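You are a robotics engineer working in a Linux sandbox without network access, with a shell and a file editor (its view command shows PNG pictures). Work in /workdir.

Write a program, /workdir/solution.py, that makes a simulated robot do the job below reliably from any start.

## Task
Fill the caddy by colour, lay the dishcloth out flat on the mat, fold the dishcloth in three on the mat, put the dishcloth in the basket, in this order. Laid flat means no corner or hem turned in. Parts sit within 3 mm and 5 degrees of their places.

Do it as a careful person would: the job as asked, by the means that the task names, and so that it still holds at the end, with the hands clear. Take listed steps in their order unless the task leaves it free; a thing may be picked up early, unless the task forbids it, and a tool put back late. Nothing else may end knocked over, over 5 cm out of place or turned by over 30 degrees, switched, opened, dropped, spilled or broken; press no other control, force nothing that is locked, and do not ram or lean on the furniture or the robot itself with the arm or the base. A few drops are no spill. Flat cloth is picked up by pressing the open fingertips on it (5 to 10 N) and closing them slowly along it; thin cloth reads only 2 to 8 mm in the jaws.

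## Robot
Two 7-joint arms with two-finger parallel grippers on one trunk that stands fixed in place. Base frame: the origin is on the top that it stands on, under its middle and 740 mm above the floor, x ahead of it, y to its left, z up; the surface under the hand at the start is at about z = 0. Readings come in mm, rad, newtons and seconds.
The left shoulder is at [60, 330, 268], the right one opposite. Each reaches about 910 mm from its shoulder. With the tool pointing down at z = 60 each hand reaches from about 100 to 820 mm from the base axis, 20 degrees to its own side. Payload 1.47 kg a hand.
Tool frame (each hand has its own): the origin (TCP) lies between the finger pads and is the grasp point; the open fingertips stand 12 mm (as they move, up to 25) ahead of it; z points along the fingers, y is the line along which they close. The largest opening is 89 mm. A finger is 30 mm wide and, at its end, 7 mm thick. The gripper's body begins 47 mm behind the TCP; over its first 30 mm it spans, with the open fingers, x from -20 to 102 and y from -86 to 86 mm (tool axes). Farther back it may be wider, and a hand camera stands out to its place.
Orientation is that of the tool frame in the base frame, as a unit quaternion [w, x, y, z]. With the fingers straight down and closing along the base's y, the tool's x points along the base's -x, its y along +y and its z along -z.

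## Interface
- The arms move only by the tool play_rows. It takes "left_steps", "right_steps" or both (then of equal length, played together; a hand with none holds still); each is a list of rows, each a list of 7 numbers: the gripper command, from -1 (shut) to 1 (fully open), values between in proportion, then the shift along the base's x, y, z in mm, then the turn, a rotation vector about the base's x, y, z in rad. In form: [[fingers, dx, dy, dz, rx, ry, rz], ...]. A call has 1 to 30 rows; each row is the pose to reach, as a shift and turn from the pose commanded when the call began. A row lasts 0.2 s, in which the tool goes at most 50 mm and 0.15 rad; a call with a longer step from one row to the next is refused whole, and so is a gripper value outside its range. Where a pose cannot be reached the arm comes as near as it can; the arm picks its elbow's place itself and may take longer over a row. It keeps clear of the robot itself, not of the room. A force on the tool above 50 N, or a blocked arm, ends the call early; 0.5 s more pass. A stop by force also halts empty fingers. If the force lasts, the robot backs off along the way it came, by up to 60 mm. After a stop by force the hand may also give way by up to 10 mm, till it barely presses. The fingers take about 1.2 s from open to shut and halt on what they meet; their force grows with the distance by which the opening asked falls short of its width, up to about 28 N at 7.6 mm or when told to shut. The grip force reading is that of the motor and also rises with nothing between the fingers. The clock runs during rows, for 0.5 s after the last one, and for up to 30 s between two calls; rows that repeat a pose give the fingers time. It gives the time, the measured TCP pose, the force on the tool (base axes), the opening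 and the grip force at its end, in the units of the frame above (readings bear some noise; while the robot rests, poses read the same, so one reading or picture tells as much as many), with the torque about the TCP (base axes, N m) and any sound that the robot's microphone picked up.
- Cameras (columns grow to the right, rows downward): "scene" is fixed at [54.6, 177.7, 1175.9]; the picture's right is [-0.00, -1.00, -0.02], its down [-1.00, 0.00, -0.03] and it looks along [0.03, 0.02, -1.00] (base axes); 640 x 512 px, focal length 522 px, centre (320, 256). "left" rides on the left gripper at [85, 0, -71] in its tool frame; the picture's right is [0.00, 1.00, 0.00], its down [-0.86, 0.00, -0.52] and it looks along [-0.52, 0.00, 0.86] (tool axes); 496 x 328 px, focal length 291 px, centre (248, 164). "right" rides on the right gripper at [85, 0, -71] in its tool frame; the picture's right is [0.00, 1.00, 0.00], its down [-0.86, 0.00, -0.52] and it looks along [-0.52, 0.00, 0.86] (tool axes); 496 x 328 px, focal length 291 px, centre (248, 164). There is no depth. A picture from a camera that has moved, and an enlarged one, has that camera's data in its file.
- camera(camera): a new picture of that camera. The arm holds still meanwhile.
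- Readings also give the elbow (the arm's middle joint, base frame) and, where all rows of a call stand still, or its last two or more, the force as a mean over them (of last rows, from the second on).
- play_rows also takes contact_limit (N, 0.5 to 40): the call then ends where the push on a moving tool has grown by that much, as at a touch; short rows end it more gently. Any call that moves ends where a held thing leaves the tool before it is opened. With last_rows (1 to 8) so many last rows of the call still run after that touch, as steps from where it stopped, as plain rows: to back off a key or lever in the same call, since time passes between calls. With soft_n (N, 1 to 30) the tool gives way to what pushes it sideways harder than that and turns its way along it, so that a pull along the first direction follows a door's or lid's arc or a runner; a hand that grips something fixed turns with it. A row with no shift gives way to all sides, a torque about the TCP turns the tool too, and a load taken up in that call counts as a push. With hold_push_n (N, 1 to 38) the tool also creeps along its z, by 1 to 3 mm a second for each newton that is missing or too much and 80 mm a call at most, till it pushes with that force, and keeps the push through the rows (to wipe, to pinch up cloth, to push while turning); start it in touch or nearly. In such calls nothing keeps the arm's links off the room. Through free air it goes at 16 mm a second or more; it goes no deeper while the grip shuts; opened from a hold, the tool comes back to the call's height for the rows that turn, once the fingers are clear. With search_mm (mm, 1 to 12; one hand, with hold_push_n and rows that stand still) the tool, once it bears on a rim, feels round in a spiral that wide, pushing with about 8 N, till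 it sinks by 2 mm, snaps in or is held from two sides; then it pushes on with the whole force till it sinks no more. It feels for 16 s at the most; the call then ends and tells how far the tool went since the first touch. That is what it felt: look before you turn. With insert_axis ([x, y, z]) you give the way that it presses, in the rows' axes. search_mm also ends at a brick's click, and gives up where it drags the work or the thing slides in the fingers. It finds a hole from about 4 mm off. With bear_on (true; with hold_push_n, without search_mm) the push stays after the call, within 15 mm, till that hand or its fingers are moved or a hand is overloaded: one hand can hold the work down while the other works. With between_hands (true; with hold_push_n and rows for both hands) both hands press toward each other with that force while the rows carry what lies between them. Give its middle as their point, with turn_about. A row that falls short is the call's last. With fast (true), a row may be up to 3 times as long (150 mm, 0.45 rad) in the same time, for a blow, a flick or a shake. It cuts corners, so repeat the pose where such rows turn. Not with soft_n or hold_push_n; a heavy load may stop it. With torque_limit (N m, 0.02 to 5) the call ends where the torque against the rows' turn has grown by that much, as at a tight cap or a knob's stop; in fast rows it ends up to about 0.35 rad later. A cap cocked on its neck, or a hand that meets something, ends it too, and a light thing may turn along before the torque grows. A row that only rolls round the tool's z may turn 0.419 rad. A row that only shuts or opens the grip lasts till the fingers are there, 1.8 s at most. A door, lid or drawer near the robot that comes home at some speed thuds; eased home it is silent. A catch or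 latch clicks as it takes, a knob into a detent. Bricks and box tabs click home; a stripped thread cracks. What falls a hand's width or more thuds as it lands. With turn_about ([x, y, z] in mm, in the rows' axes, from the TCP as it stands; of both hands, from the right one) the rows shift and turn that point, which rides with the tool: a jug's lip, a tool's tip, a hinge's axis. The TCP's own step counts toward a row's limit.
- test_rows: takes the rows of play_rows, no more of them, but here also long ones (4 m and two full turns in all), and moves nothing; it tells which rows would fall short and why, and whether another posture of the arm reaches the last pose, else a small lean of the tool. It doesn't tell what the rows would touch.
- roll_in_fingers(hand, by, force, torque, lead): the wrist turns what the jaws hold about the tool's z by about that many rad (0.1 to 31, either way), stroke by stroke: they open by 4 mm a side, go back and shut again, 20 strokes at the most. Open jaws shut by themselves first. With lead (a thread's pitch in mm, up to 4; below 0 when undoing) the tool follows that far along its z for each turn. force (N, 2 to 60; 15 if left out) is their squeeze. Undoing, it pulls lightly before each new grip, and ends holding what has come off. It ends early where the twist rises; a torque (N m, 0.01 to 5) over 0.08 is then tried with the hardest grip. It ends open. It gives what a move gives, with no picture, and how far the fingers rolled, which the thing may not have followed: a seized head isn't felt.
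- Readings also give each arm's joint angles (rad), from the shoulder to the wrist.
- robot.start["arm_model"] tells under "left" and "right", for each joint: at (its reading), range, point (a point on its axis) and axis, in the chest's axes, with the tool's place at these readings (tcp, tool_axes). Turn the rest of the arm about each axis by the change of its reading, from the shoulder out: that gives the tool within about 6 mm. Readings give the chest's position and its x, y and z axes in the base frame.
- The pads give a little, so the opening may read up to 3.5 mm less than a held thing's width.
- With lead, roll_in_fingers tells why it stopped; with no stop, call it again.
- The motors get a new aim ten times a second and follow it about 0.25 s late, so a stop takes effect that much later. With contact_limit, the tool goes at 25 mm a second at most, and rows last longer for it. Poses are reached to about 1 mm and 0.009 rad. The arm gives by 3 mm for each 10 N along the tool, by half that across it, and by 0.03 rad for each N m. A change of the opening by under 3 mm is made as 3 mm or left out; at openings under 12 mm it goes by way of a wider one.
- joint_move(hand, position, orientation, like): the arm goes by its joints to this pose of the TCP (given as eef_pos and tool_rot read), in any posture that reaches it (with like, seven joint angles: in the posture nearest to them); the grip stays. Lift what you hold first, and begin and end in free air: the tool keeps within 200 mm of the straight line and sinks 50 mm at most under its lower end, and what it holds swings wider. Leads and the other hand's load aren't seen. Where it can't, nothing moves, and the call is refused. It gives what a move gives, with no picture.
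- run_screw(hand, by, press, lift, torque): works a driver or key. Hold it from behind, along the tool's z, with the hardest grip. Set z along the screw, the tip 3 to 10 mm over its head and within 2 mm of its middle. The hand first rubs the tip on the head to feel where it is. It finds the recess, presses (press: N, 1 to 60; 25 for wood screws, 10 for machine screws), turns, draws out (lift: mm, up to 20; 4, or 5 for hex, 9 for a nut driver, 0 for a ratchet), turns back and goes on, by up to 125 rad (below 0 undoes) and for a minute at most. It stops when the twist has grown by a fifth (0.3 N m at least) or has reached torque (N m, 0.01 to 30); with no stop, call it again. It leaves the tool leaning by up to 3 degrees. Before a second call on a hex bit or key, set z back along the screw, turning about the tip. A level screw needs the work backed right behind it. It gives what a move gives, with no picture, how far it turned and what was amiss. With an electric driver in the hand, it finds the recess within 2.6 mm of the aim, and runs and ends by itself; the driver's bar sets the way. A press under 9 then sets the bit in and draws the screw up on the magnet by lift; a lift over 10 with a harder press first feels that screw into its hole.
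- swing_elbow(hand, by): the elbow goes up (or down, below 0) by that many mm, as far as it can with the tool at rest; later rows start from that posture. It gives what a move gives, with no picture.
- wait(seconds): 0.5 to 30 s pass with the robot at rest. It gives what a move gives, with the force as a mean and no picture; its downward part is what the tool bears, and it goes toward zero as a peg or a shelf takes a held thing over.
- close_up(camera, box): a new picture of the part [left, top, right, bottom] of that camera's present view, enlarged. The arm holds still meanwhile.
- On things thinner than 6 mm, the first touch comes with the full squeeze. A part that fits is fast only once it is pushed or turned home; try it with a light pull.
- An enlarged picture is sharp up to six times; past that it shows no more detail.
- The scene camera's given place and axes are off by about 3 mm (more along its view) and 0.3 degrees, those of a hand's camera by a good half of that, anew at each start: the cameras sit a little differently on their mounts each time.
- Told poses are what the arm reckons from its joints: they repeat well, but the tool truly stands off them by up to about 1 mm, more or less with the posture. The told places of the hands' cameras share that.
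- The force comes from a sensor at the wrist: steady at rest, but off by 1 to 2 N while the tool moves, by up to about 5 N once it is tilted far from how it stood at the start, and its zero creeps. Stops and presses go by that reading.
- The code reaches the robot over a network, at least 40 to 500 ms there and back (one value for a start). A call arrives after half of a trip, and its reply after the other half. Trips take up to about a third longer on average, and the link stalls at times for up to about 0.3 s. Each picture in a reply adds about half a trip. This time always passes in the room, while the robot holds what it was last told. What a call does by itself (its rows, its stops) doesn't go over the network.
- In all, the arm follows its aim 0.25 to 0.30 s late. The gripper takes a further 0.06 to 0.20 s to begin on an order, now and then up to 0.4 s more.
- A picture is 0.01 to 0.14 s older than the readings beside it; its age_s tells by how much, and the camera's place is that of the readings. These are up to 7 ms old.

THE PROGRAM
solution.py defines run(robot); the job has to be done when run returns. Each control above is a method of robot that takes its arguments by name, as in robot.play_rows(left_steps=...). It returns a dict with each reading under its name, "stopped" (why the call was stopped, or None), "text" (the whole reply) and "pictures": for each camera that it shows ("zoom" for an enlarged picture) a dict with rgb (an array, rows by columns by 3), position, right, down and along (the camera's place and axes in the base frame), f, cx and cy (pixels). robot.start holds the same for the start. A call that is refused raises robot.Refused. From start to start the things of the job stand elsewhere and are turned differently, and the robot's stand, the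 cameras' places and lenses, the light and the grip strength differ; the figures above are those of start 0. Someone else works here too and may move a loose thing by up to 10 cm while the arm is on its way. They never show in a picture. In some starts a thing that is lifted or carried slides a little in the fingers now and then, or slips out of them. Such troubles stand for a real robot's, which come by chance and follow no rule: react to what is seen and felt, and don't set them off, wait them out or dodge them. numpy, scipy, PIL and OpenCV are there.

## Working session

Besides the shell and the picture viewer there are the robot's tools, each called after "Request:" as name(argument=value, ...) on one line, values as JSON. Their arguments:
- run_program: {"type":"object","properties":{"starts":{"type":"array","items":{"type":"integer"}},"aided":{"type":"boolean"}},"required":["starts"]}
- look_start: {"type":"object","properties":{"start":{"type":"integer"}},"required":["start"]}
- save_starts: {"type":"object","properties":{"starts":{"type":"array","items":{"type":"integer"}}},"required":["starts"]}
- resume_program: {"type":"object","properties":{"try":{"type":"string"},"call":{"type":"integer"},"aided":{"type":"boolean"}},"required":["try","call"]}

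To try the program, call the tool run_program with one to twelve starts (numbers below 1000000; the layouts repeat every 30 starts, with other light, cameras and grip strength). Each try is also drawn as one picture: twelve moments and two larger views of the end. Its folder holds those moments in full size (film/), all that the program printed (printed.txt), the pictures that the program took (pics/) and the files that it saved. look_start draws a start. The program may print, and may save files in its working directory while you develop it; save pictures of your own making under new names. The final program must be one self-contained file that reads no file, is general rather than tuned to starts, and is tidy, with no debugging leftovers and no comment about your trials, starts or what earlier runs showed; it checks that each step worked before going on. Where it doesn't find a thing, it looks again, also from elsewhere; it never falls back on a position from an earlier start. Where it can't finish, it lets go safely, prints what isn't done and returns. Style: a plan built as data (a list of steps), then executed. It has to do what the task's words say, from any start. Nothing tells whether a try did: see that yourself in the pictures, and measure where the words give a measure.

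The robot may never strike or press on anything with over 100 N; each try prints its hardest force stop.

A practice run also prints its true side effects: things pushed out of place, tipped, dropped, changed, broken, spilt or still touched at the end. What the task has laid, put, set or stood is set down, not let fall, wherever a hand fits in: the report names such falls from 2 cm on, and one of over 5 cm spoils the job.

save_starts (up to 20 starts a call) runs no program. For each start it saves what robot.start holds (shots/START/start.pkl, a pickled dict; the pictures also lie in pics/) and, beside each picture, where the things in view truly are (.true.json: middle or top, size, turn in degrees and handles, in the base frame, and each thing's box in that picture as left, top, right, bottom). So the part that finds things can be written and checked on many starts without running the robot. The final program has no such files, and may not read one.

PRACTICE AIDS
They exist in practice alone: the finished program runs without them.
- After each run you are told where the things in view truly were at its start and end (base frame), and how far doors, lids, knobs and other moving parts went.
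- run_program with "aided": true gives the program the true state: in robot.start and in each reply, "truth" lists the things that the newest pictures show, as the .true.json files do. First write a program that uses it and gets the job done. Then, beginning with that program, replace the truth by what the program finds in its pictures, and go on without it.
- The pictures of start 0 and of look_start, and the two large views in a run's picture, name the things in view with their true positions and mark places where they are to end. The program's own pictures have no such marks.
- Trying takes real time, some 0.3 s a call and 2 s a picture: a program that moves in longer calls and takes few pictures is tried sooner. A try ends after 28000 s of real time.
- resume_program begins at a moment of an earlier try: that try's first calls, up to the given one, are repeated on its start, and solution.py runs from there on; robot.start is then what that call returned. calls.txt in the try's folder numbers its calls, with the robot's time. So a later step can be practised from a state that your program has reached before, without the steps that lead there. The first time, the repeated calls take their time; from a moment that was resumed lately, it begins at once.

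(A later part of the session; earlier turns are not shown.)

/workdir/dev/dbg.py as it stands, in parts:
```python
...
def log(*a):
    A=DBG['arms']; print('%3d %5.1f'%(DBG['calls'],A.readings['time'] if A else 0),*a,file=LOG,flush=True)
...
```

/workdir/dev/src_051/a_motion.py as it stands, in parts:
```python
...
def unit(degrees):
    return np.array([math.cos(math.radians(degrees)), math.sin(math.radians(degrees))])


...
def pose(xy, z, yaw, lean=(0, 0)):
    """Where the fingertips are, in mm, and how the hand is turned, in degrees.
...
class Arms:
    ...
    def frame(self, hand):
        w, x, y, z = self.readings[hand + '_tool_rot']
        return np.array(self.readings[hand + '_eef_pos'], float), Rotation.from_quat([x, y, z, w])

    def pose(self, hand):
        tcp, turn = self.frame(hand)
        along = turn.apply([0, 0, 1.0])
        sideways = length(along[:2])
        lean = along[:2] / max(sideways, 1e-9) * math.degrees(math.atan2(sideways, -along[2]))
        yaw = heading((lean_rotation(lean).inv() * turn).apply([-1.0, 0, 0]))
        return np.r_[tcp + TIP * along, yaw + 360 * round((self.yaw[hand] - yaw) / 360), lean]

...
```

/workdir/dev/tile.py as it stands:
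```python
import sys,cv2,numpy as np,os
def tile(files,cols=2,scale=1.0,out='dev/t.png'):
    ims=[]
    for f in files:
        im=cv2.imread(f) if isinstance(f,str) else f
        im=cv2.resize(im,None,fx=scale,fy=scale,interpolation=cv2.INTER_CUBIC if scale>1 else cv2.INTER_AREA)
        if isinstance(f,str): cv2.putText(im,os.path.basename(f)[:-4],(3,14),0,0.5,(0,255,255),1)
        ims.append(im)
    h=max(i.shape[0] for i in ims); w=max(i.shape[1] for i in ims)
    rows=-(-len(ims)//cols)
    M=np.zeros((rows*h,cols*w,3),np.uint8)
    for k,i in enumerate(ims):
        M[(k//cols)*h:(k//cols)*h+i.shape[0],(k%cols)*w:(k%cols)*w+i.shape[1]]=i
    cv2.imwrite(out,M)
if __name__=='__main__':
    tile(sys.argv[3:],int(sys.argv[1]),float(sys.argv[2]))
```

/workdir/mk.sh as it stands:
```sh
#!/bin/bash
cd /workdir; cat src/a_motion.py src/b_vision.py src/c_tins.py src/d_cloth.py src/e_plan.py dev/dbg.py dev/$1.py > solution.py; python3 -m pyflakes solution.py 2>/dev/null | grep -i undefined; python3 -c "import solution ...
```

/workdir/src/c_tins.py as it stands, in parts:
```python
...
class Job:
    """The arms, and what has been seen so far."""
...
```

View /workdir/dev/t.png

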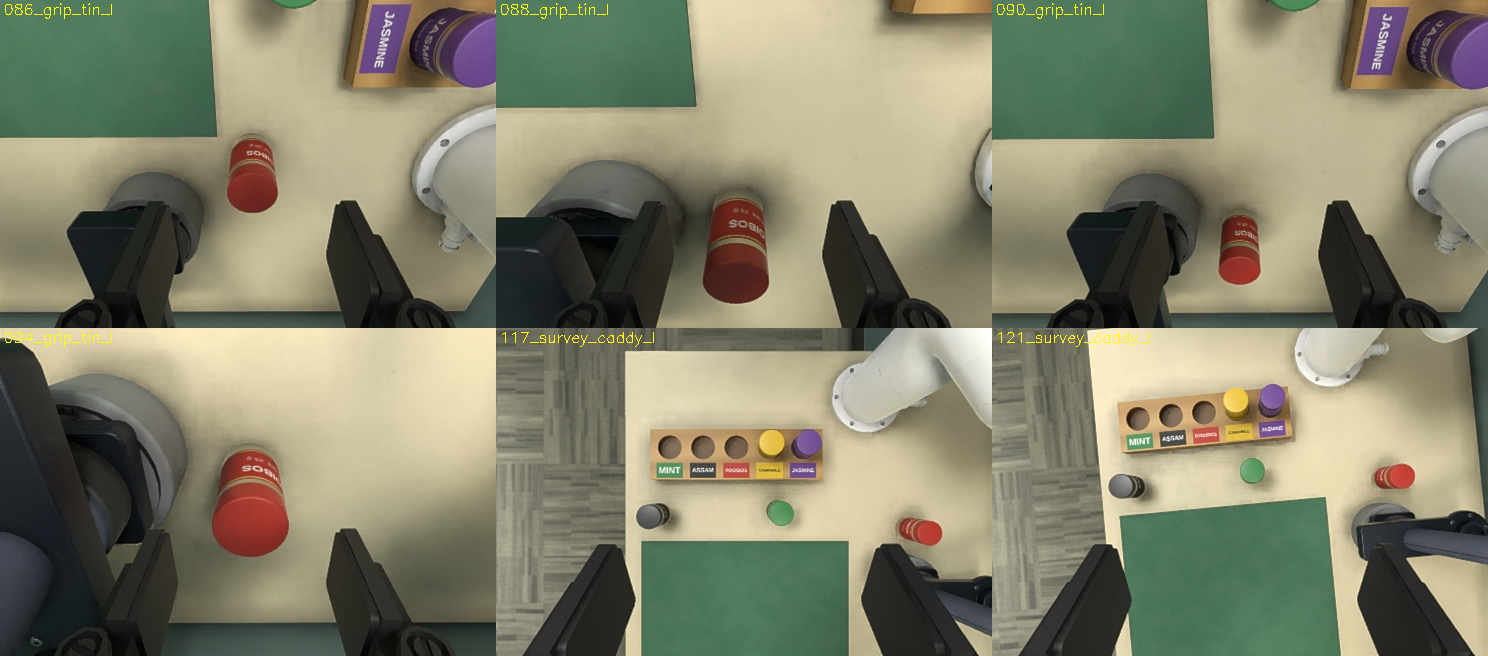

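```bash
cd /workdir; cat > dev/x9.py <<'E'
@guarded
def run(robot):
    job=Job(robot); arms=job.arms
    def test(*poses):
        tcp,turn=arms.frame('left')
        rows=[[0.4,*(p-tcp).tolist(),*(r*turn.inv()).as_rotvec().tolist()] for p,r in map(tool_frame,poses)]
        return robot.test_rows(left_steps=rows)
    r=test(pose((-17,-94),92,-180),pose((-17,-94),27,-180)); print({k:v for k,v in r.items() if k!='pictures'})
    r=test(pose((100,-94),92,-180),pose((100,-94),27,-180)); print(r['text'])
    ok=r['text']
    for yaw,lean in ((-180,(0,0)),(-180,(-12,0)),(-180,(-22,0)),(-180,(-32,0)),(-270,(0,0)),(-230,(0,0)),(-230,-20*unit(-50)),(-205,-20*unit(-25))):
        print(yaw,lean)
        for y in (-30,-60,-80,-100,-130,-170):
            line=''
            for x in (-30,-15,0,20,40,60,80):
                if math.hypot(x,y)<64: line+='  '; continue
                t=test(pose((130,y),162,yaw,lean),pose((x+40*(lean[0]!=0),y),100,yaw,lean),pose((x,y),35,yaw,lean))['text']
                line+=' .' if 'short' not in t or t==ok else ' X'
                log(yaw,lean,x,y,t)
            print('%5d'%y,line)
E
./mk.sh x9
```

```text
(no output)
```

Request:
resume_program(try="056_start59", call=91, aided=true)

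```text
start 59: the program ran to its end; ended at 146 s after 274 calls; force stops 0; side effects: none; picture: runs/057_start59/film.png
truly, at the start (base frame, mm): mint tin middle [222.0, -125.0, 36.0], turned 125.0 degrees; assam tin middle [434.0, -120.0, 36.0], turned 44.0 degrees; rooibos tin middle [75.0, -102.0, 36.0], turned 131.0 degrees; camomile tin middle [363.0, -116.0, 36.0], turned 72.0 degrees; jasmine tin middle [296.0, -118.0, 36.0], turned 97.0 degrees; dishcloth middle [268.0, 566.0, 23.0], its own corners [[150.0, 472.0, 9.0], [392.0, 529.0, 13.0], [385.0, 662.0, 9.0], [136.0, 620.0, 9.0]], 32% lying open; mat top [280.0, 180.0, 3.0], turned 90.0 degrees; cloth basket top [241.0, 566.0, 8.0], turned 96.0 degrees; basket middle [241.0, 566.0, 21.0], turned 96.0 degrees; tea caddy middle [295.0, -225.0, 14.0], turned 90.0 degrees
truly, at the end (base frame, mm): assam tin middle [434.0, -120.0, 36.0], turned 44.0 degrees; rooibos tin middle [-15.0, -94.0, 36.0], turned 135.0 degrees; dishcloth middle [268.0, 566.0, 23.0], its own corners [[150.0, 472.0, 9.0], [392.0, 529.0, 13.0], [385.0, 662.0, 9.0], [136.0, 620.0, 9.0]], 32% lying open; mat top [280.0, 180.0, 3.0], turned 90.0 degrees; cloth basket top [241.0, 566.0, 8.0], turned 96.0 degrees; tea caddy middle [295.0, -225.0, 14.0], turned 90.0 degrees
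d 0.0 rad; no clear posture reaches the last pose from here)", 'truth': [{'name': 'mint tin', 'centre': [222.0, -125.0, 36.0], 'size': [40.0, 40.0, 72.0], 'yaw': 125.0, 'tilt': 0, 'foot_top_z': [0.0, 72.0]}, {'name': 'assam tin', 'centre': [434.0, -120.0, 36.0], 'size': [40.0, 40.0, 72.0], 'yaw': 44.0, 'tilt': 0, 'foot_top_z': [0.0, 72.0]}, {'name': 'rooibos tin', 'centre': [-15.0, -94.0, 36.0], 'size': [40.0, 40.0, 72.0], 'yaw': 135.0, 'tilt': 0, 'foot_top_z': [0.0, 72.0]}, {'name': 'camomile tin', 'centre': [238.0, -237.0, 42.0], 'size': [40.0, 40.0, 72.0], 'yaw': 72.0, 'tilt': 0, 'foot_top_z': [6.0, 78.0]}, {'name': 'jasmine tin', 'centre': [179.0, -238.0, 42.0], 'size': [40.0, 40.0, 72.0], 'yaw': 98.0, 'tilt': 0, 'foot_top_z': [6.0, 78.0]}, {'name': 'dishcloth', 'centre': [268.0, 566.0, 23.0], 'corners': [[392.0, 529.0, 13.0], [385.0, 662.0, 9.0], [136.0, 620.0, 9.0], [150.0, 472.0, 9.0]], 'top_z': 54.0, 'own_corners': [[150.0, 472.0, 9.0], [392.0, 529.0, 13.0], [385.0, 662.0, 9.0], [136.0, 620.0, 9.0]], 'lies_open': 0.32}, {'name': 'mat', 'top': [280.0, 180.0, 3.0], 'size': [500.0, 380.0], 'yaw': 90.0}, {'name': 'cloth basket', 'top': [241.0, 566.0, 8.0], 'size': [176.0, 336.0], 'yaw': 96.0}, {'name': 'tea caddy', 'centre': [295.0, -225.0, 14.0], 'size': [88.0, 300.0, 28.0], 'yaw': 90.0, 'tilt': 0, 'foot_top_z': [0.0, 28.0]}]}
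every row is in reach
-180 (0, 0)
  -30            X .
  -60  X       X X .
  -80  X X X X X . .
 -100  X . . . . . .
 -130  . . . . . . .
 -170  X X X X X . .
-180 (-12, 0)
  -30            X .
  -60  X       X X .
  -80  X X X X X . .
 -100  . . . . . . .
 -130  . . . . . . .
 -170  X X X . . . .
-180 (-22, 0)
  -30            X .
  -60  X       X . .
  -80  X X X X X . .
 -100  . . . . . . .
 -130  . . . . . . .
 -170  . . . . . . .
-180 (-32, 0)
  -30            X .
  -60  X       X . .
  -80  X X X X . . .
 -100  X . . . . . .
 -130  . . . . . . .
 -170  . . . . . . .
-270 (0, 0)
  -30            X X
  -60  X       X X .
  -80  X X X . . . .
 -100  X . . . . . .
 -130  X X X X . . .
 -170  X X X X X X X
-230 (0, 0)
  -30            X .
  -60  X       . . .
  -80  X X X . . . .
 -100  X . . . . . .
 -130  . . . . . . .
 -170  X X X X X X .
-230 [-12.9  15.3]
  -30            X .
  -60  X       . . .
  -80  X X X . . . .
 -100  . . . . . . .
 -130  X X X X . . .
 -170  X X X X X X .
-205 [-18.1   8.5]
  -30            . .
  -60  X       X . .
  -80  X X X X . . .
 -100  . . . . . . .
 -130  . . . . . . .
 -170  X X X X . . .
```

```bash
cd /workdir; grep -v 'every row' runs/057_start59/log.txt | cut -c1-330 | awk 'NR%4==1' | head -40
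```

```text
  0 129.4 -180 (0, 0) 60 -30 left hand would fall short: row 3 (row 3: the arm would meet the robot's body; short by 11.0 mm and 0.0 rad; no clear posture reaches the last pose from here; it does with the tool turned by [0.524, 0.0, 0.0] rad about the base axes)
  0 129.4 -180 (0, 0) -30 -80 left hand would fall short: row 2, 3 (row 2: the arm would meet the robot's body; short by 35.0 mm and 0.0 rad; no clear posture reaches the last pose from here; it does with the tool turned by [0.367, -0.367, 0.0] rad about the base axes)
  0 129.4 -180 (0, 0) 40 -80 left hand would fall short: row 3 (row 3: the arm would meet the robot's body; short by 11.0 mm and 0.0 rad; no clear posture reaches the last pose from here; it does with the tool turned by [0.367, 0.367, 0.0] rad about the base axes)
  0 129.4 -180 (0, 0) 0 -170 left hand would fall short: row 2, 3 (row 2: the arm would meet the other arm; short by 69.0 mm and 0.0 rad; no clear posture reaches the last pose from here; it does with the tool turned by [0.0, -0.262, 0.0] rad about the base axes)
  0 129.4 -180 (-12, 0) -30 -60 left hand would fall short: row 3 (row 3: the arm would meet the robot's body; short by 79.0 mm and 0.0 rad; no clear posture reaches the last pose from here)
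  0 129.4 -180 (-12, 0) -15 -80 left hand would fall short: row 3 (row 3: the arm would meet the robot's body; short by 30.0 mm and 0.0 rad; no clear posture reaches the last pose from here; it does with the tool turned by [0.367, -0.367, -0.07] rad about the base axes)
  0 129.4 -180 (-12, 0) -30 -170 left hand would fall short: row 2, 3 (row 2: the arm would meet the other arm; short by 21.0 mm and 0.0 rad; no clear posture reaches the last pose from here; it does with the tool turned by [0.0, -0.262, 0.0] rad about the base axes)
  0 129.4 -180 (-22, 0) -30 -60 left hand would fall short: row 3 (row 3: the arm would meet the robot's body; short by 78.0 mm and 0.0 rad; no clear posture reaches the last pose from here)
  0 129.4 -180 (-22, 0) 0 -80 left hand would fall short: row 3 (row 3: the arm would meet the robot's body; short by 19.0 mm and 0.0 rad; no clear posture reaches the last pose from here; it does with the tool turned by [0.489, 0.0, -0.192] rad about the base axes)
  0 129.4 -180 (-32, 0) -30 -60 left hand would fall short: row 3 (row 3: the arm would meet the robot's body; short by 79.0 mm and 0.0 rad; no clear posture reaches the last pose from here)
  0 129.4 -180 (-32, 0) 0 -80 left hand would fall short: row 3 (row 3: the arm would meet the robot's body; short by 23.0 mm and 0.0 rad; no clear posture reaches the last pose from here)
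  0 129.4 -270 (0, 0) 80 -30 left hand would fall short: row 3 (row 3: the arm would meet the robot's body; short by 11.0 mm and 0.0 rad; no clear posture reaches the last pose from here; it does with the tool turned by [0.0, 0.524, 0.0] rad about the base axes)
  0 129.4 -270 (0, 0) -30 -80 left hand would fall short: row 2, 3 (row 2: the arm would meet the robot's body; short by 25.0 mm and 0.0 rad; another posture of the arm reaches the last pose)
  0 129.4 -270 (0, 0) -30 -130 left hand would fall short: row 2, 3 (row 2: the arm would meet the other arm; short by 117.0 mm and 0.0 rad; another posture of the arm reaches the last pose)
  0 129.4 -270 (0, 0) -30 -170 left hand would fall short: row 2, 3 (row 2: the arm would meet the other arm; short by 151.0 mm and 0.0 rad; another posture of the arm reaches the last pose)
  0 129.4 -270 (0, 0) 40 -170 left hand would fall short: row 2, 3 (row 2: the arm would meet the other arm; short by 87.0 mm and 0.0 rad; no clear posture reaches the last pose from here; it does with the tool turned by [-0.192, -0.192, 0.0] rad about the base axes)
  0 129.4 -230 (0, 0) -30 -60 left hand would fall short: row 2, 3 (row 2: the arm would meet the robot's body; short by 47.0 mm and 0.0 rad; no clear posture reaches the last pose from here)
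  0 129.4 -230 (0, 0) -30 -100 left hand would fall short: row 2 (row 2: the arm would meet the robot's body; short by 8.0 mm and 0.0 rad; another posture of the arm reaches the last pose)
  0 129.4 -230 (0, 0) 20 -170 left hand would fall short: row 2, 3 (row 2: the arm would meet the other arm; short by 54.0 mm and 0.0 rad; no clear posture reaches the last pose from here; it does with the tool turned by [-0.017, -0.262, 0.0] rad about the base axes)
  0 129.4 -230 [-12.9  15.3] -30 -60 left hand would fall short: row 3 (row 3: the arm would meet the robot's body; short by 57.0 mm and 0.0 rad; no clear posture reaches the last pose from here)
  0 129.4 -230 [-12.9  15.3] -30 -130 left hand would fall short: row 2, 3 (row 2: the arm would meet the other arm; short by 28.0 mm and 0.0 rad; no clear posture reaches the last pose from here; it does with the tool turned by [-0.192, -0.175, 0.0] rad about the base axes)
  0 129.4 -230 [-12.9  15.3] -30 -170 left hand would fall short: row 2, 3 (row 2: the arm would meet the other arm; short by 77.0 mm and 0.0 rad; no clear posture reaches the last pose from here; it does with the tool turned by [-0.401, -0.332, 0.0] rad about the base axes)
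  0 129.4 -230 [-12.9  15.3] 40 -170 left hand would fall short: row 2, 3 (row 2: the arm would meet the other arm; short by 10.0 mm and 0.0 rad; no clear posture reaches the last pose from here; it does with the tool turned by [-0.262, 0.017, 0.07] rad about the base axes)
  0 129.4 -205 [-18.1   8.5] -30 -80 left hand would fall short: row 3 (row 3: the arm would meet the robot's body; short by 17.0 mm and 0.0 rad; no clear posture reaches the last pose from here; it does with the tool turned by [0.157, -0.489, -0.122] rad about the base axes)
  0 129.4 -205 [-18.1   8.5] -30 -170 left hand would fall short: row 2, 3 (row 2: the arm would meet the other arm; short by 37.0 mm and 0.0 rad; no clear posture reaches the last pose from here; it does with the tool turned by [-0.244, -0.087, 0.07] rad about the base axes)
```

```bash
cd /workdir; cat runs/056_start48/printed.txt | cut -c1-200; grep -n 'hem\|ridge' runs/056_start48/log.txt; ls runs/056_start48/*.png | xargs -n1 basename | tr '\n' ' '
```

```text
Done: find the mat
Setback: a tin slid in the fingers
Setback: a tin slid in the fingers
Setback: a tin slid in the fingers
Setback: a tin slid in the fingers
Done: fill the caddy by colour
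206 ([119, 203, 250, 140, 397, 409, 818], 0.63) [[190, 345, 5], [178, -71, 4], [393, 23, 4], [244, 403, 4]] [416 235 408  79] open 0.64 top 44.0
238 ([283, 291, 300, 406, 411, 416, 686], 0.95) [[451, 408, 4], [439, -14, 4], [149, -16, 13], [160, 392, 13]] [422 290 408 292] open 0.99 top 13.0
Done: lay the dishcloth out flat
256 ([300, 306, 307, 154, 165, 171, 697], 0.39) [[458, 162, 4], [446, 6, 4], [152, 4, 9], [166, 170, 10]] [156 294 167 292] open 0.41 top 25.0
279 ([283, 351, 367, 111, 291, 298, 1125], 0.77) [[169, 341, 30], [532, 187, -22], [419, -78, 9], [260, 113, 4]] [398 290 249 247] open 0.83 top 32.0
Setback: a corner of the cloth could not be pinched
297 ([71, 127, 154, 194, 242, 281, 2541], 0.26) [[345, 139, 4], [383, 85, 34], [327, 241, 40], [461, -24, 19]] [ 73 166 298 201] open 0.28 top 51.0
320 ([234, 288, 295, 358, 374, 399, 867], 0.84) [[442, 2, 8], [378, 411, 4], [162, 368, 4], [159, 4, 7]] [414 220 364 283] open 0.87 top 40.0
351 ([289, 295, 300, 406, 411, 413, 638], 0.96) [[167, -17, 15], [167, 388, 13], [452, 407, 7], [453, -7, 8]] [405 286 414 286] open 1.0 top 16.0
Done: lay the dishcloth out flat
369 ([295, 304, 308, 148, 161, 167, 829], 0.38) [[163, 4, 14], [179, 165, 13], [465, 155, 9], [451, 10, 8]] [162 286 146 288] open 0.4 top 26.0
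392 ([161, 209, 263, 116, 289, 311, 518], 0.5) [[438, 123, 14], [287, 116, 10], [168, 364, 11], [317, 385, 8]] [151 275 151 289] open 0.52 top 35.0
419 ([33, 167, 209, 211, 345, 470, 2237], 0.55) [[177, -55, 16], [380, 290, 8], [210, 434, 28], [400, 119, 8]] [400 224 368 283] open 0.58 top 36.0
Not done: lay the dishcloth out flat
Not done: fold the dishcloth in three
Not done: put the dishcloth in the basket
278:248 415.6 hem left 23.000000000000025
280:249 415.6 hem right 24.00000000000001
442:361 690.3 hem left 20.999999999999996
444:362 690.3 hem right 26.99999999999998
003_survey_mat_r.png 006_survey_caddy_l.png 008_put_tin_home_l.png 010_grip_tin_l.png 012_grip_tin_l.png 015_put_tin_home_l.png 017_put_tin_home_l.png 019_put_tin_home_l.png 021_put_tin_home_l.png 027_put_tin_home_l.png 029_grip_tin_l.png 031_grip_tin_l.png 034_put_tin_home_l.png 036_put_tin_home_l.png 038_put_tin_home_l.png 040_put_tin_home_l.png 046_put_tin_home_l.png 048_grip_tin_l.png 050_grip_tin_l.png 053_put_tin_home_l.png 055_put_tin_home_l.png 057_put_tin_home_l.png 059_put_tin_home_l.png 061_put_tin_home_l.png 063_put_tin_home_l.png 065_put_tin_home_l.png 071_put_tin_home_l.png 073_grip_tin_l.png 075_grip_tin_l.png 078_put_tin_home_l.png 080_put_tin_home_l.png 087_survey_caddy_l.png 089_put_tin_home_l.png 091_grip_tin_l.png 093_grip_tin_l.png 096_put_tin_home_l.png 098_put_tin_home_l.png 100_put_tin_home_l.png 106_put_tin_home_l.png 108_grip_tin_l.png 110_grip_tin_l.png 113_put_tin_home_l.png 115_put_tin_home_l.png 117_put_tin_home_l.png 124_survey_caddy_l.png 126_put_tin_home_l.png 128_grip_tin_l.png 130_grip_tin_l.png 133_put_tin_home_l.png 135_put_tin_home_l.png 137_put_tin_home_l.png 144_survey_caddy_l.png 146_put_tin_home_l.png 148_grip_tin_l.png 150_grip_tin_l.png 153_put_tin_home_l.png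 155_put_tin_home_l.png 157_put_tin_home_l.png 164_survey_caddy_l.png 166_put_tin_home_l.png 168_grip_tin_l.png 170_grip_tin_l.png 173_put_tin_home_l.png 175_put_tin_home_l.png 177_put_tin_home_l.png 179_put_tin_home_l.png 181_put_tin_home_l.png 188_survey_caddy_l.png 192_survey_basket_l.png 194_pinch_corner_l.png 206_survey_mat_r.png 208_pinch_corner_r.png 216_pinch_corner_l.png 238_survey_mat_r.png 241_fold_l.png 248_fold_l.png 249_fold_r.png 256_survey_mat_r.png 258_pinch_corner_r.png 265_pinch_corner_l.png 279_survey_mat_r.png 281_pinch_corner_r.png 289_pinch_corner_l.png 297_survey_mat_r.png 299_pinch_corner_r.png 306_pinch_corner_l.png 320_survey_mat_r.png 322_pinch_corner_r.png 329_pinch_corner_l.png 351_survey_mat_r.png 354_fold_l.png 361_fold_l.png 362_fold_r.png 369_survey_mat_r.png 371_pinch_corner_r.png 378_pinch_corner_l.png 392_survey_mat_r.png 394_pinch_corner_r.png 402_pinch_corner_l.png 404_pinch_corner_l.png 419_survey_mat_r.png film.png 
```

```bash
cd /workdir; cat dev/v_hem.py; cat dev/e7.py; for r in runs/052_* runs/056_*; do echo -n "$r: "; grep -h ' hem ' $r/log.txt | awk '{printf "%s %.0f  ", $4,$5}'; grep -A30 ' hem right' $r/log.txt | grep -m1 '^ *[0-9]* *[0-9.]* (\[' | cut -c1-150; echo; done
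```

```text
import sys,pickle,glob,cv2,numpy as np
sys.path.insert(0,'/workdir'); sys.path.insert(0,'/workdir/dev')
import solution as S
from tile import tile
ims=[]
for f in sys.argv[1:]:
    p,t=pickle.load(open(f,'rb'))
    o=np.array([130,-50]); xy=o+np.indices((760,520)).transpose(1,2,0)*0.5
    px=S.project(p,np.dstack([xy,np.full(xy.shape[:2],8)])).astype(np.float32)-0.5
    im=cv2.remap(p['rgb'][...,::-1].copy(),px,None,cv2.INTER_CUBIC)[::-1,::-1].copy()
    im=np.clip(im*(230/np.percentile(im,99)),0,255).astype(np.uint8)
    cv2.putText(im,f.split('/')[1][4:]+' '+f.split('/')[2][:3],(3,24),0,0.8,(0,255,255),2)
    ims.append(im)
tile(ims,6,0.62)
import sys
sys.path.insert(0,'/workdir/dev')
from e2 import *
import solution
from multiprocessing import Pool
def one(d):
    out=[]; slots=None
    for f in sorted(glob.glob(d+'/*survey_caddy*.pkl')+glob.glob(d+'/*grip_tin*.pkl')):
        p,t=pickle.load(open(f,'rb'))
        if not t: continue
        Ts={x['name'][:3]:x for x in t if x['name'].endswith('tin')}
        if 'survey' in f:
            cast=colour_cast(p); slots=find_slots(Plan(p,cast,(260,-130),(260,290),CADDY_TOP),None if slots is None else np.array([1.,0]))
            if not slots: continue
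            pl=Plan(p,cast,(260,-130),(260,290),72); ks=list(Ts)
        else:
            if not slots: continue
            tcp=tcp_of(p); k=min(Ts,key=lambda k:length(Ts[k]['centre'][:2]-tcp[:2])); ks=[k]
            pl=Plan(anchored(p,tcp),cast,tcp[:2],130,70.5)
        for k in ks:
            if Ts[k].get('tilt',0)>10: continue
            col=slots[{'jas':0,'cam':1,'roo':2,'ass':3,'min':4}[k]][2]; tt=np.array(Ts[k]['centre'][:2])
            e=find_tin(pl,col); s=solution.find_tin.s
            out.append((f[5:],'S' if 'survey' in f else 'H' if tcp[2]>150 else 'L',k,99 if e is None else length(e-tt),float(s[0]),float(s[1]),float(pl.at(pl.colour,[tt])[0][0]-col[0])))
    return out
if __name__=='__main__':
    ds=[d for d in sorted(glob.glob('runs/*')) if glob.glob(d+'/*survey_caddy*.pkl') and d[5:8]>='030']
    R=sum(Pool(4).map(one,ds),[]); print(len(ds),len(R))
    for kind in 'SHL':
        for k in ('jas','cam','roo','ass','min'):
            r=[x for x in R if x[1]==kind and x[2]==k]; ok=[x for x in r if x[3]<12]
            print(kind,k,len(r),'none',sum(x[3]==99 for x in r),'wrong',sum(12<=x[3]<99 for x in r),'score min',np.sort([x[4] for x in ok])[:3].round(3).tolist(),'2nd max %.2f'%max(x[5] for x in r),'db %.2f..%.2f'%(min(x[6] for x in r),max(x[6] for x in r)))
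    for x in R:
        if x[3]>12 and x[1]!='L': print(x)
runs/052_start31: left 9  right 24  181 359.3 ([311, 315, 317, 138, 148, 152, 895], 0.36) [[465, 142, 13], [438, 5, 4], [145, 14, 9], [176, 142, 30]] [140 293 133 289] open 0.38 top 30.0

runs/052_start32: left 18  right 12  192 381.8 ([299, 305, 307, 148, 153, 160, 663], 0.37) [[455, 169, 5], [455, 13, 4], [163, -3, 8], [166, 150, 19]] [156 292 153 290] open 0.39 top 23.0

runs/052_start33: left 15  right 21  272 529.5 ([305, 311, 314, 144, 149, 157, 670], 0.37) [[159, 145, 20], [163, 7, 13], [454, 1, 4], [453, 152, 4]] [138 291 151 295] open 0.38 top 35.0

runs/052_start35: left 8  right 20  185 344.5 ([303, 310, 321, 133, 140, 151, 851], 0.34) [[461, 125, 4], [444, -10, 4], [151, -7, 4], [176, 123, 30]] [136 293 135 286] open 0.36 top 32.

runs/052_start38: left 17  right 10  197 416.7 ([299, 305, 307, 149, 153, 160, 761], 0.37) [[456, 159, 4], [450, 2, 4], [165, -10, 14], [168, 142, 21]] [157 285 152 289] open 0.38 top 26.

runs/052_start39: left 16  right 25  197 364.5 ([300, 311, 314, 147, 153, 161, 899], 0.37) [[461, 162, 4], [448, 8, 5], [155, 6, 10], [183, 159, 24]] [155 293 156 279] open 0.39 top 37.0

runs/052_start41: left 15  right 13  181 371.3 ([300, 306, 308, 146, 152, 158, 729], 0.37) [[451, 170, 4], [451, 16, 4], [160, 0, 9], [164, 154, 22]] [154 291 155 288] open 0.39 top 27.0

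runs/052_start42: left 19  right 15  235 429.4 ([308, 312, 317, 139, 150, 154, 644], 0.36) [[146, 130, 22], [156, -3, 17], [444, -10, 4], [437, 144, 13]] [133 288 154 291] open 0.38 top 2

runs/052_start43: left 4  right 20  184 377.0 ([300, 310, 317, 143, 149, 156, 715], 0.36) [[460, 151, 12], [441, 17, 4], [148, 20, 12], [178, 160, 39]] [136 293 146 283] open 0.37 top 39

runs/052_start44: left 17  right 15  209 393.1 ([301, 309, 311, 149, 151, 156, 774], 0.37) [[170, 151, 19], [167, -3, 13], [457, -15, 10], [457, 136, 4]] [154 290 151 288] open 0.39 top 2

runs/052_start46: left 19  right 24  left 15  right 17  249 510.9 ([300, 309, 311, 148, 156, 161, 851], 0.38) [[463, 167, 7], [452, 13, 4], [159, 8, 8], [173, 164, 7]] [154 293 157 290] open 0.39 top 21.0

runs/052_start47: left 15  right 18  188 364.9 ([295, 303, 306, 141, 147, 151, 655], 0.35) [[449, 161, 18], [448, 13, 5], [159, 0, 10], [168, 132, 30]] [149 289 134 283] open 0.37 top 30.

runs/056_start48: left 23  right 24  left 21  right 27  256 429.2 ([300, 306, 307, 154, 165, 171, 697], 0.39) [[458, 162, 4], [446, 6, 4], [152, 4, 9], [166, 170, 10]] [156 294 167 292] open 0.41 top 25.0

runs/056_start49: left 16  right 18  215 362.2 ([295, 302, 304, 147, 153, 159, 729], 0.37) [[449, 162, 15], [440, 11, 4], [148, 5, 10], [160, 159, 20]] [152 292 155 289] open 0.39 top 22.

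runs/056_start50: left 19  right 13  206 399.6 ([299, 311, 313, 150, 155, 159, 707], 0.37) [[173, 149, 33], [178, -2, 13], [465, -8, 4], [459, 146, 9]] [152 287 154 287] open 0.39 top 33.

runs/056_start51: left 22  right 20  181 345.8 ([300, 307, 312, 135, 149, 155, 793], 0.36) [[452, 176, 4], [452, 22, 5], [159, 9, 7], [167, 140, 25]] [154 293 132 288] open 0.37 top 34.0

runs/056_start52: left 8  right 10  198 388.2 ([300, 310, 312, 144, 150, 155, 710], 0.37) [[467, 146, 11], [453, 6, 4], [161, 0, 10], [177, 157, 17]] [141 292 158 290] open 0.39 top 23.0

runs/056_start53: left 19  right 17  190 339.8 ([301, 303, 306, 135, 148, 155, 607], 0.35) [[447, 160, 7], [444, 5, 4], [150, 7, 9], [157, 138, 27]] [155 294 132 292] open 0.37 top 35.0

runs/056_start54: left 15  right 21  186 385.7 ([300, 307, 310, 136, 147, 152, 880], 0.35) [[459, 166, 4], [447, 14, 4], [158, 8, 14], [172, 139, 32]] [152 289 133 290] open 0.37 top 32.0

runs/056_start55: left 14  right 24  178 349.7 ([297, 309, 313, 148, 155, 163, 932], 0.38) [[450, 178, 4], [438, 27, 11], [148, 10, 11], [162, 159, 35]] [152 290 152 290] open 0.39 top 35

runs/056_start56: left 10  right 14  213 435.1 ([301, 307, 309, 146, 151, 155, 661], 0.37) [[174, 159, 19], [166, 3, 14], [455, -15, 4], [461, 135, 4]] [156 290 150 288] open 0.39 top 22.

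runs/056_start57: left 7  right 1  182 335.3 ([306, 309, 310, 146, 150, 155, 659], 0.37) [[449, 146, 23], [453, 6, 4], [162, -8, 12], [163, 125, 28]] [141 291 134 287] open 0.39 top 28.

runs/056_start58: left 17  right 17  178 339.4 ([299, 307, 310, 145, 152, 159, 723], 0.37) [[459, 167, 5], [455, 16, 6], [164, -1, 9], [173, 145, 31]] [151 292 148 288] open 0.38 top 31.0

runs/056_start59: 
```

```bash
cd /workdir; python3 dev/v_hem.py runs/056_start48/{256,369}_survey_mat_r.pkl runs/056_start49/215_survey_mat_r.pkl runs/056_start51/181_survey_mat_r.pkl runs/056_start55/178_survey_mat_r.pkl runs/056_start57/182_survey_mat_r.pkl; cp dev/t.png dev/t1.png; python3 dev/tile.py 3 1 runs/056_start48/{248_fold_l,249_fold_r,279_survey_mat_r,361_fold_l,362_fold_r,392_survey_mat_r}.png; sed -n '262,295p' runs/056_start48/log.txt | cut -c1-200
```

```text
240 396.6 move left [ 417.2  267.   150.  -181.3   -0.    -0.1] F [ 0.  -0.4 -0.4] gap 54.4 q -0.16 -0.31 0.33 2.50 0.12 0.94 0.05
240 396.6 move right [ 192.4  254.3  150.3 -181.4   -0.1   -0.1] F [ 0.  -0.1 -0.2] gap 53.6 q 0.93 0.54 0.55 1.54 -0.29 1.15 1.55
241 396.6 pic 241_fold_l [[451, 408, 4], [439, -14, 4], [149, -16, 13], [160, 392, 13]] [422 290 408 292] open 0.99 top 13.0
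242 398.0 move left [ 418.2  267.5   61.7 -181.3   -0.    -0.2] F [-0.2 -0.2 -0.2] gap 54.4 q -0.18 -0.10 0.35 2.61 0.07 0.63 0.10
242 398.0 move right [ 191.4  255.6   60.3 -181.3   -0.1   -0.1] F [ 0.3 -0.1 -0.6] gap 53.6 q 0.95 0.65 0.49 1.63 -0.36 0.95 1.59
243 400.6 move left [ 417.1  266.7   13.6 -181.3   -0.    -0.2] F [ 0.2 -0.4 -0.4] gap 54.4 q -0.18 0.05 0.35 2.64 -0.03 0.46 0.17
243 400.6 move right [ 192.1  255.1   15.2 -181.4    0.1    0.3] F [ 0.1 -0.1 -0.3] gap 53.6 q 0.97 0.72 0.45 1.66 -0.40 0.85 1.62
244 402.0 jaws left [ 417.2  266.7    1.6 -181.3   -0.    -0.1] F [-1.2 -0.1  2.7] gap 54.4 {'hold_push_n': 7}
244 402.0 jaws right [ 192.   255.2    2.3 -181.4    0.1    0.3] F [ 0.2 -0.5  0.7] gap 53.6 {'hold_push_n': 7}
245 410.4 jaws left [ 418.6  268.3    4.4 -181.     0.2    0.2] F [-0.2  2.3  6.4] gap 6.3 {'hold_push_n': 7}
245 410.4 jaws right [ 192.6  255.1    4.4 -181.3    0.2    0.2] F [-0.7 -4.5  7.2] gap 5.9 {'hold_push_n': 7}
246 411.8 move left [ 417.   267.1   19.  -181.6    0.     0.1] F [ 0.2 -0.5 -0.7] gap 2.2 q -0.18 0.03 0.35 2.64 -0.03 0.48 0.17
246 411.8 move right [ 192.7  254.8   19.  -181.3    0.1    0.1] F [-0.1 -0.2 -0.7] gap 1.9 q 0.98 0.71 0.45 1.66 -0.39 0.86 1.61
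247 415.6 move left [ 413.4  102.3   59.3 -181.1    0.     0.2] F [-0.2  0.   0. ] gap 2.2 q 0.04 0.09 0.53 2.41 -0.08 0.66 0.61
247 415.6 move right [ 188.5   95.9   59.4 -181.3    0.1    0.1] F [ 0.2 -0.2 -0.1] gap 1.9 q 0.71 0.17 0.56 2.32 -0.15 0.68 1.41
248 415.6 pic 248_fold_l [[459, 205, 4], [446, 6, 4], [154, 4, 13], [168, 215, 13]] [199 292 211 291] open 0.51 top 74.0
248 415.6 hem left 23.000000000000025
249 415.6 pic 249_fold_r [[459, 205, 4], [446, 6, 4], [154, 4, 13], [168, 215, 13]] [199 292 211 291] open 0.51 top 74.0
249 415.6 hem right 24.00000000000001
250 418.0 move left [ 413.    42.1   14.4 -180.9   -0.3   -0.2] F [-0.1 -0.1  0. ] gap 2.2 q 0.18 0.32 0.49 2.29 -0.27 0.58 0.86
250 418.0 move right [ 186.9   36.8   15.7 -181.3    0.     0.1] F [ 0.  -0.5  2.7] gap 2.2 q 0.67 0.12 0.55 2.55 -0.14 0.49 1.36
251 420.2 jaws left [ 412.6   41.9   14.3 -181.    -0.3   -0.2] F [ 0.1 -0.2  0. ] gap 30.3 
251 420.2 jaws right [ 186.2   36.3   14.1 -181.3    0.     0.1] F [ 0.3 -0.2 -0.4] gap 30.3 
252 421.4 move left [ 412.4   41.4   95.4 -181.    -0.2   -0.2] F [-0.1  0.  -0.3] gap 30.3 q 0.12 0.12 0.57 2.25 -0.08 0.79 0.73
252 421.4 move right [ 186.3   36.5   94.4 -181.3    0.1    0.2] F [ 0.2  0.  -0.1] gap 30.3 q 0.66 -0.13 0.58 2.50 0.10 0.75 1.19
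253 423.2 move right [ 283.  -147.1  249.6 -149.8   -5.3   -4.4] F [ 0.4 -0.1 -0.3] gap 30.3 q 0.60 -0.54 0.07 2.38 0.03 1.42 0.12
254 426.6 move left [ 380.3  560.5  219.6 -140.     0.2    0.1] F [-0.1 -0.2 -0.7] gap 30.3 q -0.47 -0.27 -0.14 2.27 -0.04 1.13 0.11
255 429.2 move right [320.8 157.4 415.  -89.9  -0.   30.8] F [ 0.4 -0.4 -0.5] gap 88.8 q 0.87 -0.11 0.08 1.75 0.36 1.08 -0.72
256 429.2 pic 256_survey_mat_r [[458, 162, 4], [446, 6, 4], [152, 4, 9], [166, 170, 10]] [156 294 167 292] open 0.41 top 25.0
256 429.2 ([300, 306, 307, 154, 165, 171, 697], 0.39) [[458, 162, 4], [446, 6, 4], [152, 4, 9], [166, 170, 10]] [156 294 167 292] open 0.41 top 25.0
256 429.2 pairs [(62, array([153.,  -2.]), array([440.,   1.])), (145, array([167., 164.]), array([455., 158.])), (147, array([153.,  -2.]), array([455., 158.]))]
257 433.0 move right [ 170.1   15.4  149.7 -178.2    0.5   -0.1] F [ 0.  -0.6  0. ] gap 46.2 q 0.76 -0.33 0.48 2.50 0.18 0.94 1.09
258 433.0 pic 258_pinch_corner_r [[458, 162, 4], [446, 6, 4], [152, 4, 9], [166, 170, 10]] [156 294 167 292] open 0.41 top 25.0
258 433.0 corner [153.  -2.] [148.   2.]
```

View /workdir/dev/t1.png

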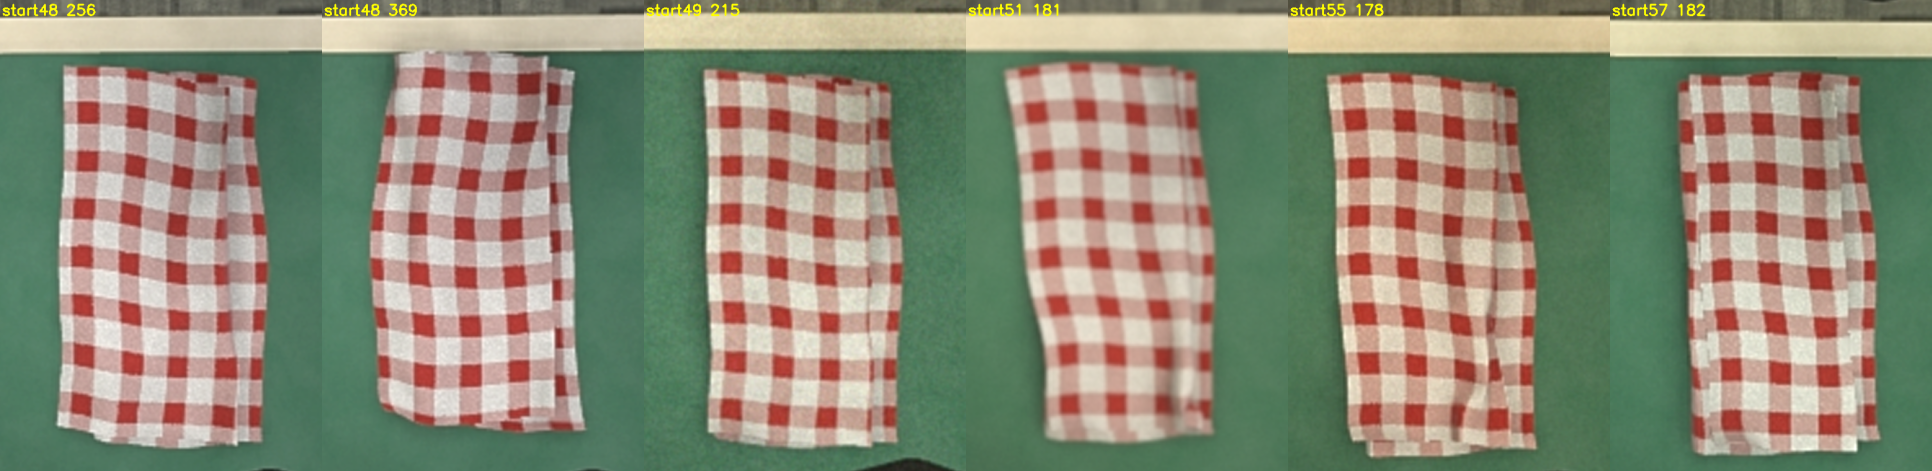

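View /workdir/dev/t.png

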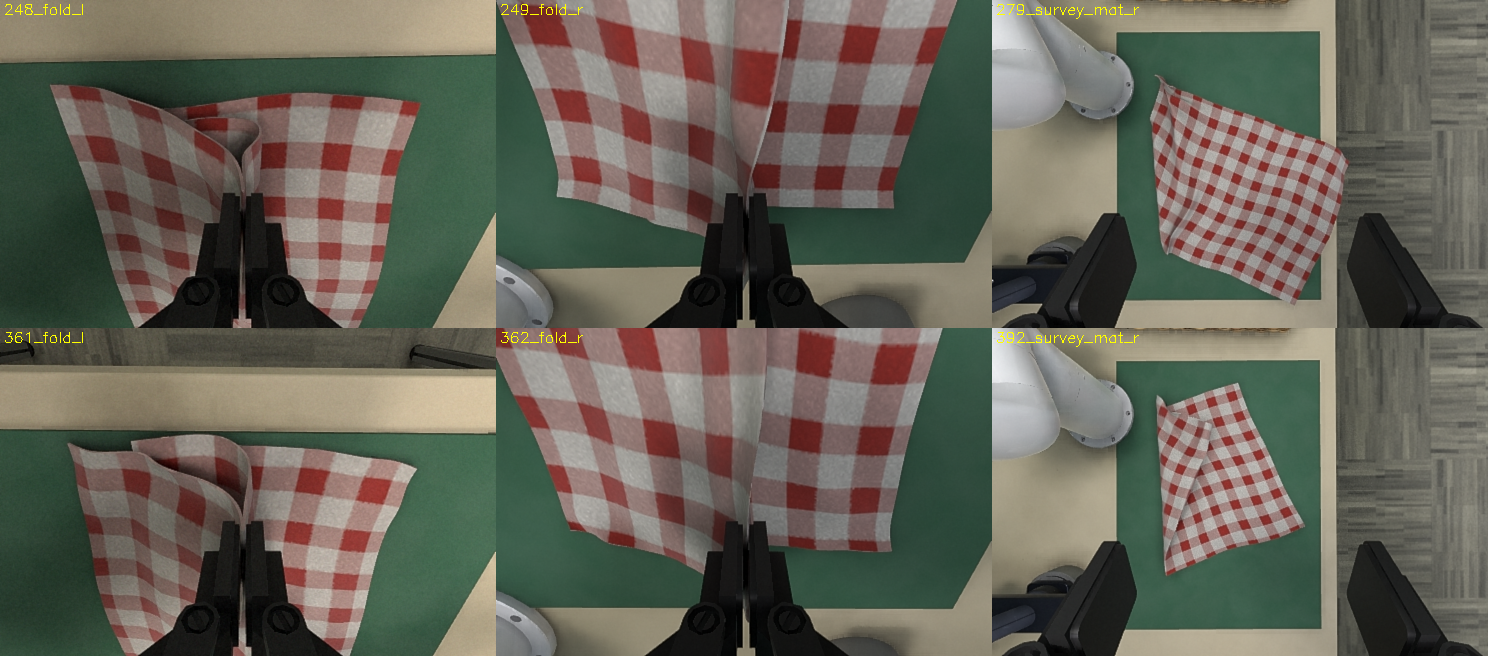

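```bash
cd /workdir; cat > dev/tab.py <<'E'
import re,glob,sys,ast
rows=[]
for f in sorted(glob.glob('runs/0[45]*/printed.txt')):
    if f[5:8]<sys.argv[1]: continue
    L=open(f).read().split('\n')
    for i,l in enumerate(L):
        m=re.match(r'\d+ (\(\[.*?\), ?|\(\[.*?\)) (\[\[.*\]\]) \[(.*?)\] open ([\d.]+) top ([\d.]+)',l)
        if m:
            d,a=ast.literal_eval(m.group(1)); o=float(m.group(4))
            if a>0.9: rows.append((a,o,d,[c[2] for c in ast.literal_eval(m.group(2))],m.group(3),'OK' if L[i+1].startswith('Done: lay') else '--',f[5:16]))
for r in sorted(rows): print(*r)
E
python3 dev/tab.py 050
```

```text
0.93 0.95 [280, 286, 297, 396, 409, 416, 651] [4, 5, 18, 15] 419 279 395 289 OK 051_start24
0.93 0.96 [277, 289, 304, 392, 405, 416, 597] [14, 16, 4, 4] 405 288 420 281 -- 052_start46
0.93 0.96 [280, 288, 300, 395, 405, 418, 646] [13, 4, 10, 9] 404 291 418 285 -- 052_start46
0.93 0.98 [281, 285, 297, 404, 408, 416, 621] [4, 5, 5, 13] 421 289 404 291 OK 051_start12
0.95 0.96 [278, 286, 297, 404, 416, 420, 711] [4, 9, 10, 15] 415 292 403 289 -- 051_start7/
0.95 0.99 [283, 291, 300, 406, 411, 416, 686] [4, 4, 13, 13] 422 290 408 292 OK 056_start48
0.95 0.99 [284, 290, 299, 407, 410, 416, 725] [4, 4, 14, 17] 417 290 412 288 OK 056_start49
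0.95 0.99 [288, 294, 298, 401, 409, 415, 670] [4, 4, 17, 15] 421 284 404 289 OK 052_start38
0.95 0.99 [290, 294, 299, 399, 409, 418, 700] [4, 4, 18, 16] 420 281 400 288 OK 056_start54
0.96 0.98 [279, 293, 304, 410, 415, 420, 617] [4, 4, 16, 18] 420 289 412 264 OK 052_start43
0.96 0.99 [288, 293, 299, 406, 413, 420, 619] [4, 4, 12, 15] 421 291 408 289 OK 056_start53
0.96 1.0 [287, 293, 298, 403, 412, 417, 555] [17, 16, 4, 4] 415 286 422 286 OK 056_start56
0.96 1.0 [289, 295, 300, 406, 411, 413, 638] [15, 13, 7, 8] 405 286 414 286 OK 056_start48
0.96 1.0 [289, 295, 301, 406, 410, 417, 615] [4, 9, 13, 13] 421 289 412 291 OK 051_start4/
0.96 1.0 [291, 294, 300, 406, 409, 417, 638] [4, 4, 11, 17] 421 290 411 288 OK 052_start41
0.97 0.99 [287, 297, 302, 406, 415, 421, 652] [17, 10, 4, 4] 404 290 420 287 OK 051_start22
0.97 0.99 [288, 295, 300, 404, 412, 421, 697] [4, 4, 10, 4] 420 289 410 294 OK 052_start46
0.97 1.0 [286, 295, 301, 409, 416, 420, 555] [15, 16, 4, 4] 415 285 419 288 OK 056_start50
0.97 1.0 [287, 294, 300, 408, 413, 418, 704] [4, 11, 16, 16] 418 287 411 286 OK 056_start55
0.97 1.0 [288, 296, 303, 407, 413, 418, 600] [17, 17, 8, 4] 414 285 419 287 OK 052_start44
0.97 1.0 [290, 294, 301, 405, 412, 418, 518] [16, 15, 6, 4] 413 288 420 287 OK 051_start10
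0.97 1.0 [290, 296, 301, 410, 412, 419, 672] [4, 4, 15, 14] 419 289 414 292 OK 051_start19
0.97 1.0 [291, 296, 299, 406, 411, 417, 668] [4, 4, 14, 17] 420 287 412 289 OK 052_start32
0.98 1.0 [289, 297, 304, 408, 414, 421, 623] [9, 17, 4, 4] 405 287 423 291 OK 052_start42
0.98 1.0 [289, 297, 305, 410, 415, 420, 668] [10, 14, 4, 4] 410 288 420 294 OK 051_start7/
0.98 1.0 [290, 296, 300, 411, 415, 420, 735] [4, 10, 16, 8] 417 287 412 289 OK 051_start9/
0.98 1.0 [290, 296, 302, 410, 414, 420, 631] [4, 9, 15, 15] 418 287 414 290 OK 051_start14
0.98 1.0 [291, 297, 302, 408, 414, 420, 664] [4, 4, 13, 17] 422 290 408 288 OK 056_start57
0.98 1.0 [291, 297, 302, 411, 415, 421, 656] [4, 5, 17, 16] 422 287 413 289 OK 052_start39
0.98 1.0 [291, 297, 304, 412, 415, 420, 650] [6, 4, 16, 16] 422 287 414 289 OK 052_start46
0.98 1.0 [292, 296, 301, 409, 412, 420, 672] [4, 4, 12, 16] 419 287 413 288 OK 052_start47
0.98 1.0 [292, 297, 301, 410, 414, 420, 666] [4, 4, 13, 16] 422 289 412 290 OK 056_start52
0.98 1.0 [292, 297, 302, 407, 414, 422, 497] [4, 15, 4, 4] 404 290 422 293 OK 052_start33
0.98 1.0 [292, 298, 301, 409, 414, 419, 605] [4, 5, 12, 15] 419 291 412 291 OK 051_start0/
0.99 0.99 [294, 299, 304, 408, 415, 421, 650] [4, 4, 11, 16] 418 288 406 289 OK 052_start35
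0.99 1.0 [290, 297, 303, 409, 415, 420, 703] [4, 4, 15, 13] 419 288 412 290 OK 051_start6/
0.99 1.0 [291, 298, 303, 412, 416, 422, 723] [4, 4, 16, 16] 419 287 414 288 OK 056_start51
0.99 1.0 [292, 297, 303, 411, 415, 420, 661] [4, 6, 16, 15] 421 289 413 289 OK 051_start15
0.99 1.0 [292, 299, 303, 413, 416, 422, 642] [4, 8, 16, 13] 419 289 414 291 -- 050_start1/
0.99 1.0 [293, 298, 303, 412, 416, 419, 715] [4, 6, 17, 16] 418 288 415 289 OK 056_start58
0.99 1.0 [293, 299, 304, 412, 417, 423, 689] [4, 4, 12, 15] 420 290 413 291 OK 052_start31
```

```bash
cd /workdir; head -c 700 runs/057_start59/printed.txt; echo; head -5 runs/057_start59/calls.txt | cut -c1-200; grep -c . runs/057_start59/calls.txt
```

```text
{'stopped': None, 'text': "left hand would fall short: row 1, 2 (row 1: the arm would meet the robot's body; short by 15.0 mm and 0.0 rad; no clear posture reaches the last pose from here)", 'left hand would fall short': "row 1, 2 (row 1: the arm would meet the robot's body; short by 15.0 mm and 0.0 rad; no clear posture reaches the last pose from here)", 'truth': [{'name': 'mint tin', 'centre': [222.0, -125.0, 36.0], 'size': [40.0, 40.0, 72.0], 'yaw': 125.0, 'tilt': 0, 'foot_top_z': [0.0, 72.0]}, {'name': 'assam tin', 'centre': [434.0, -120.0, 36.0], 'size': [40.0, 40.0, 72.0], 'yaw': 44.0, 'tilt': 0, 'foot_top_z': [0.0, 72.0]}, {'name': 'rooibos tin', 'centre': [-15.0, -94.0, 36.0], 'size'
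1 4.6 s play_rows
2 8.1 s play_rows
3 8.1 s camera
4 12.1 s play_rows
5 16.7 s play_rows
365
```

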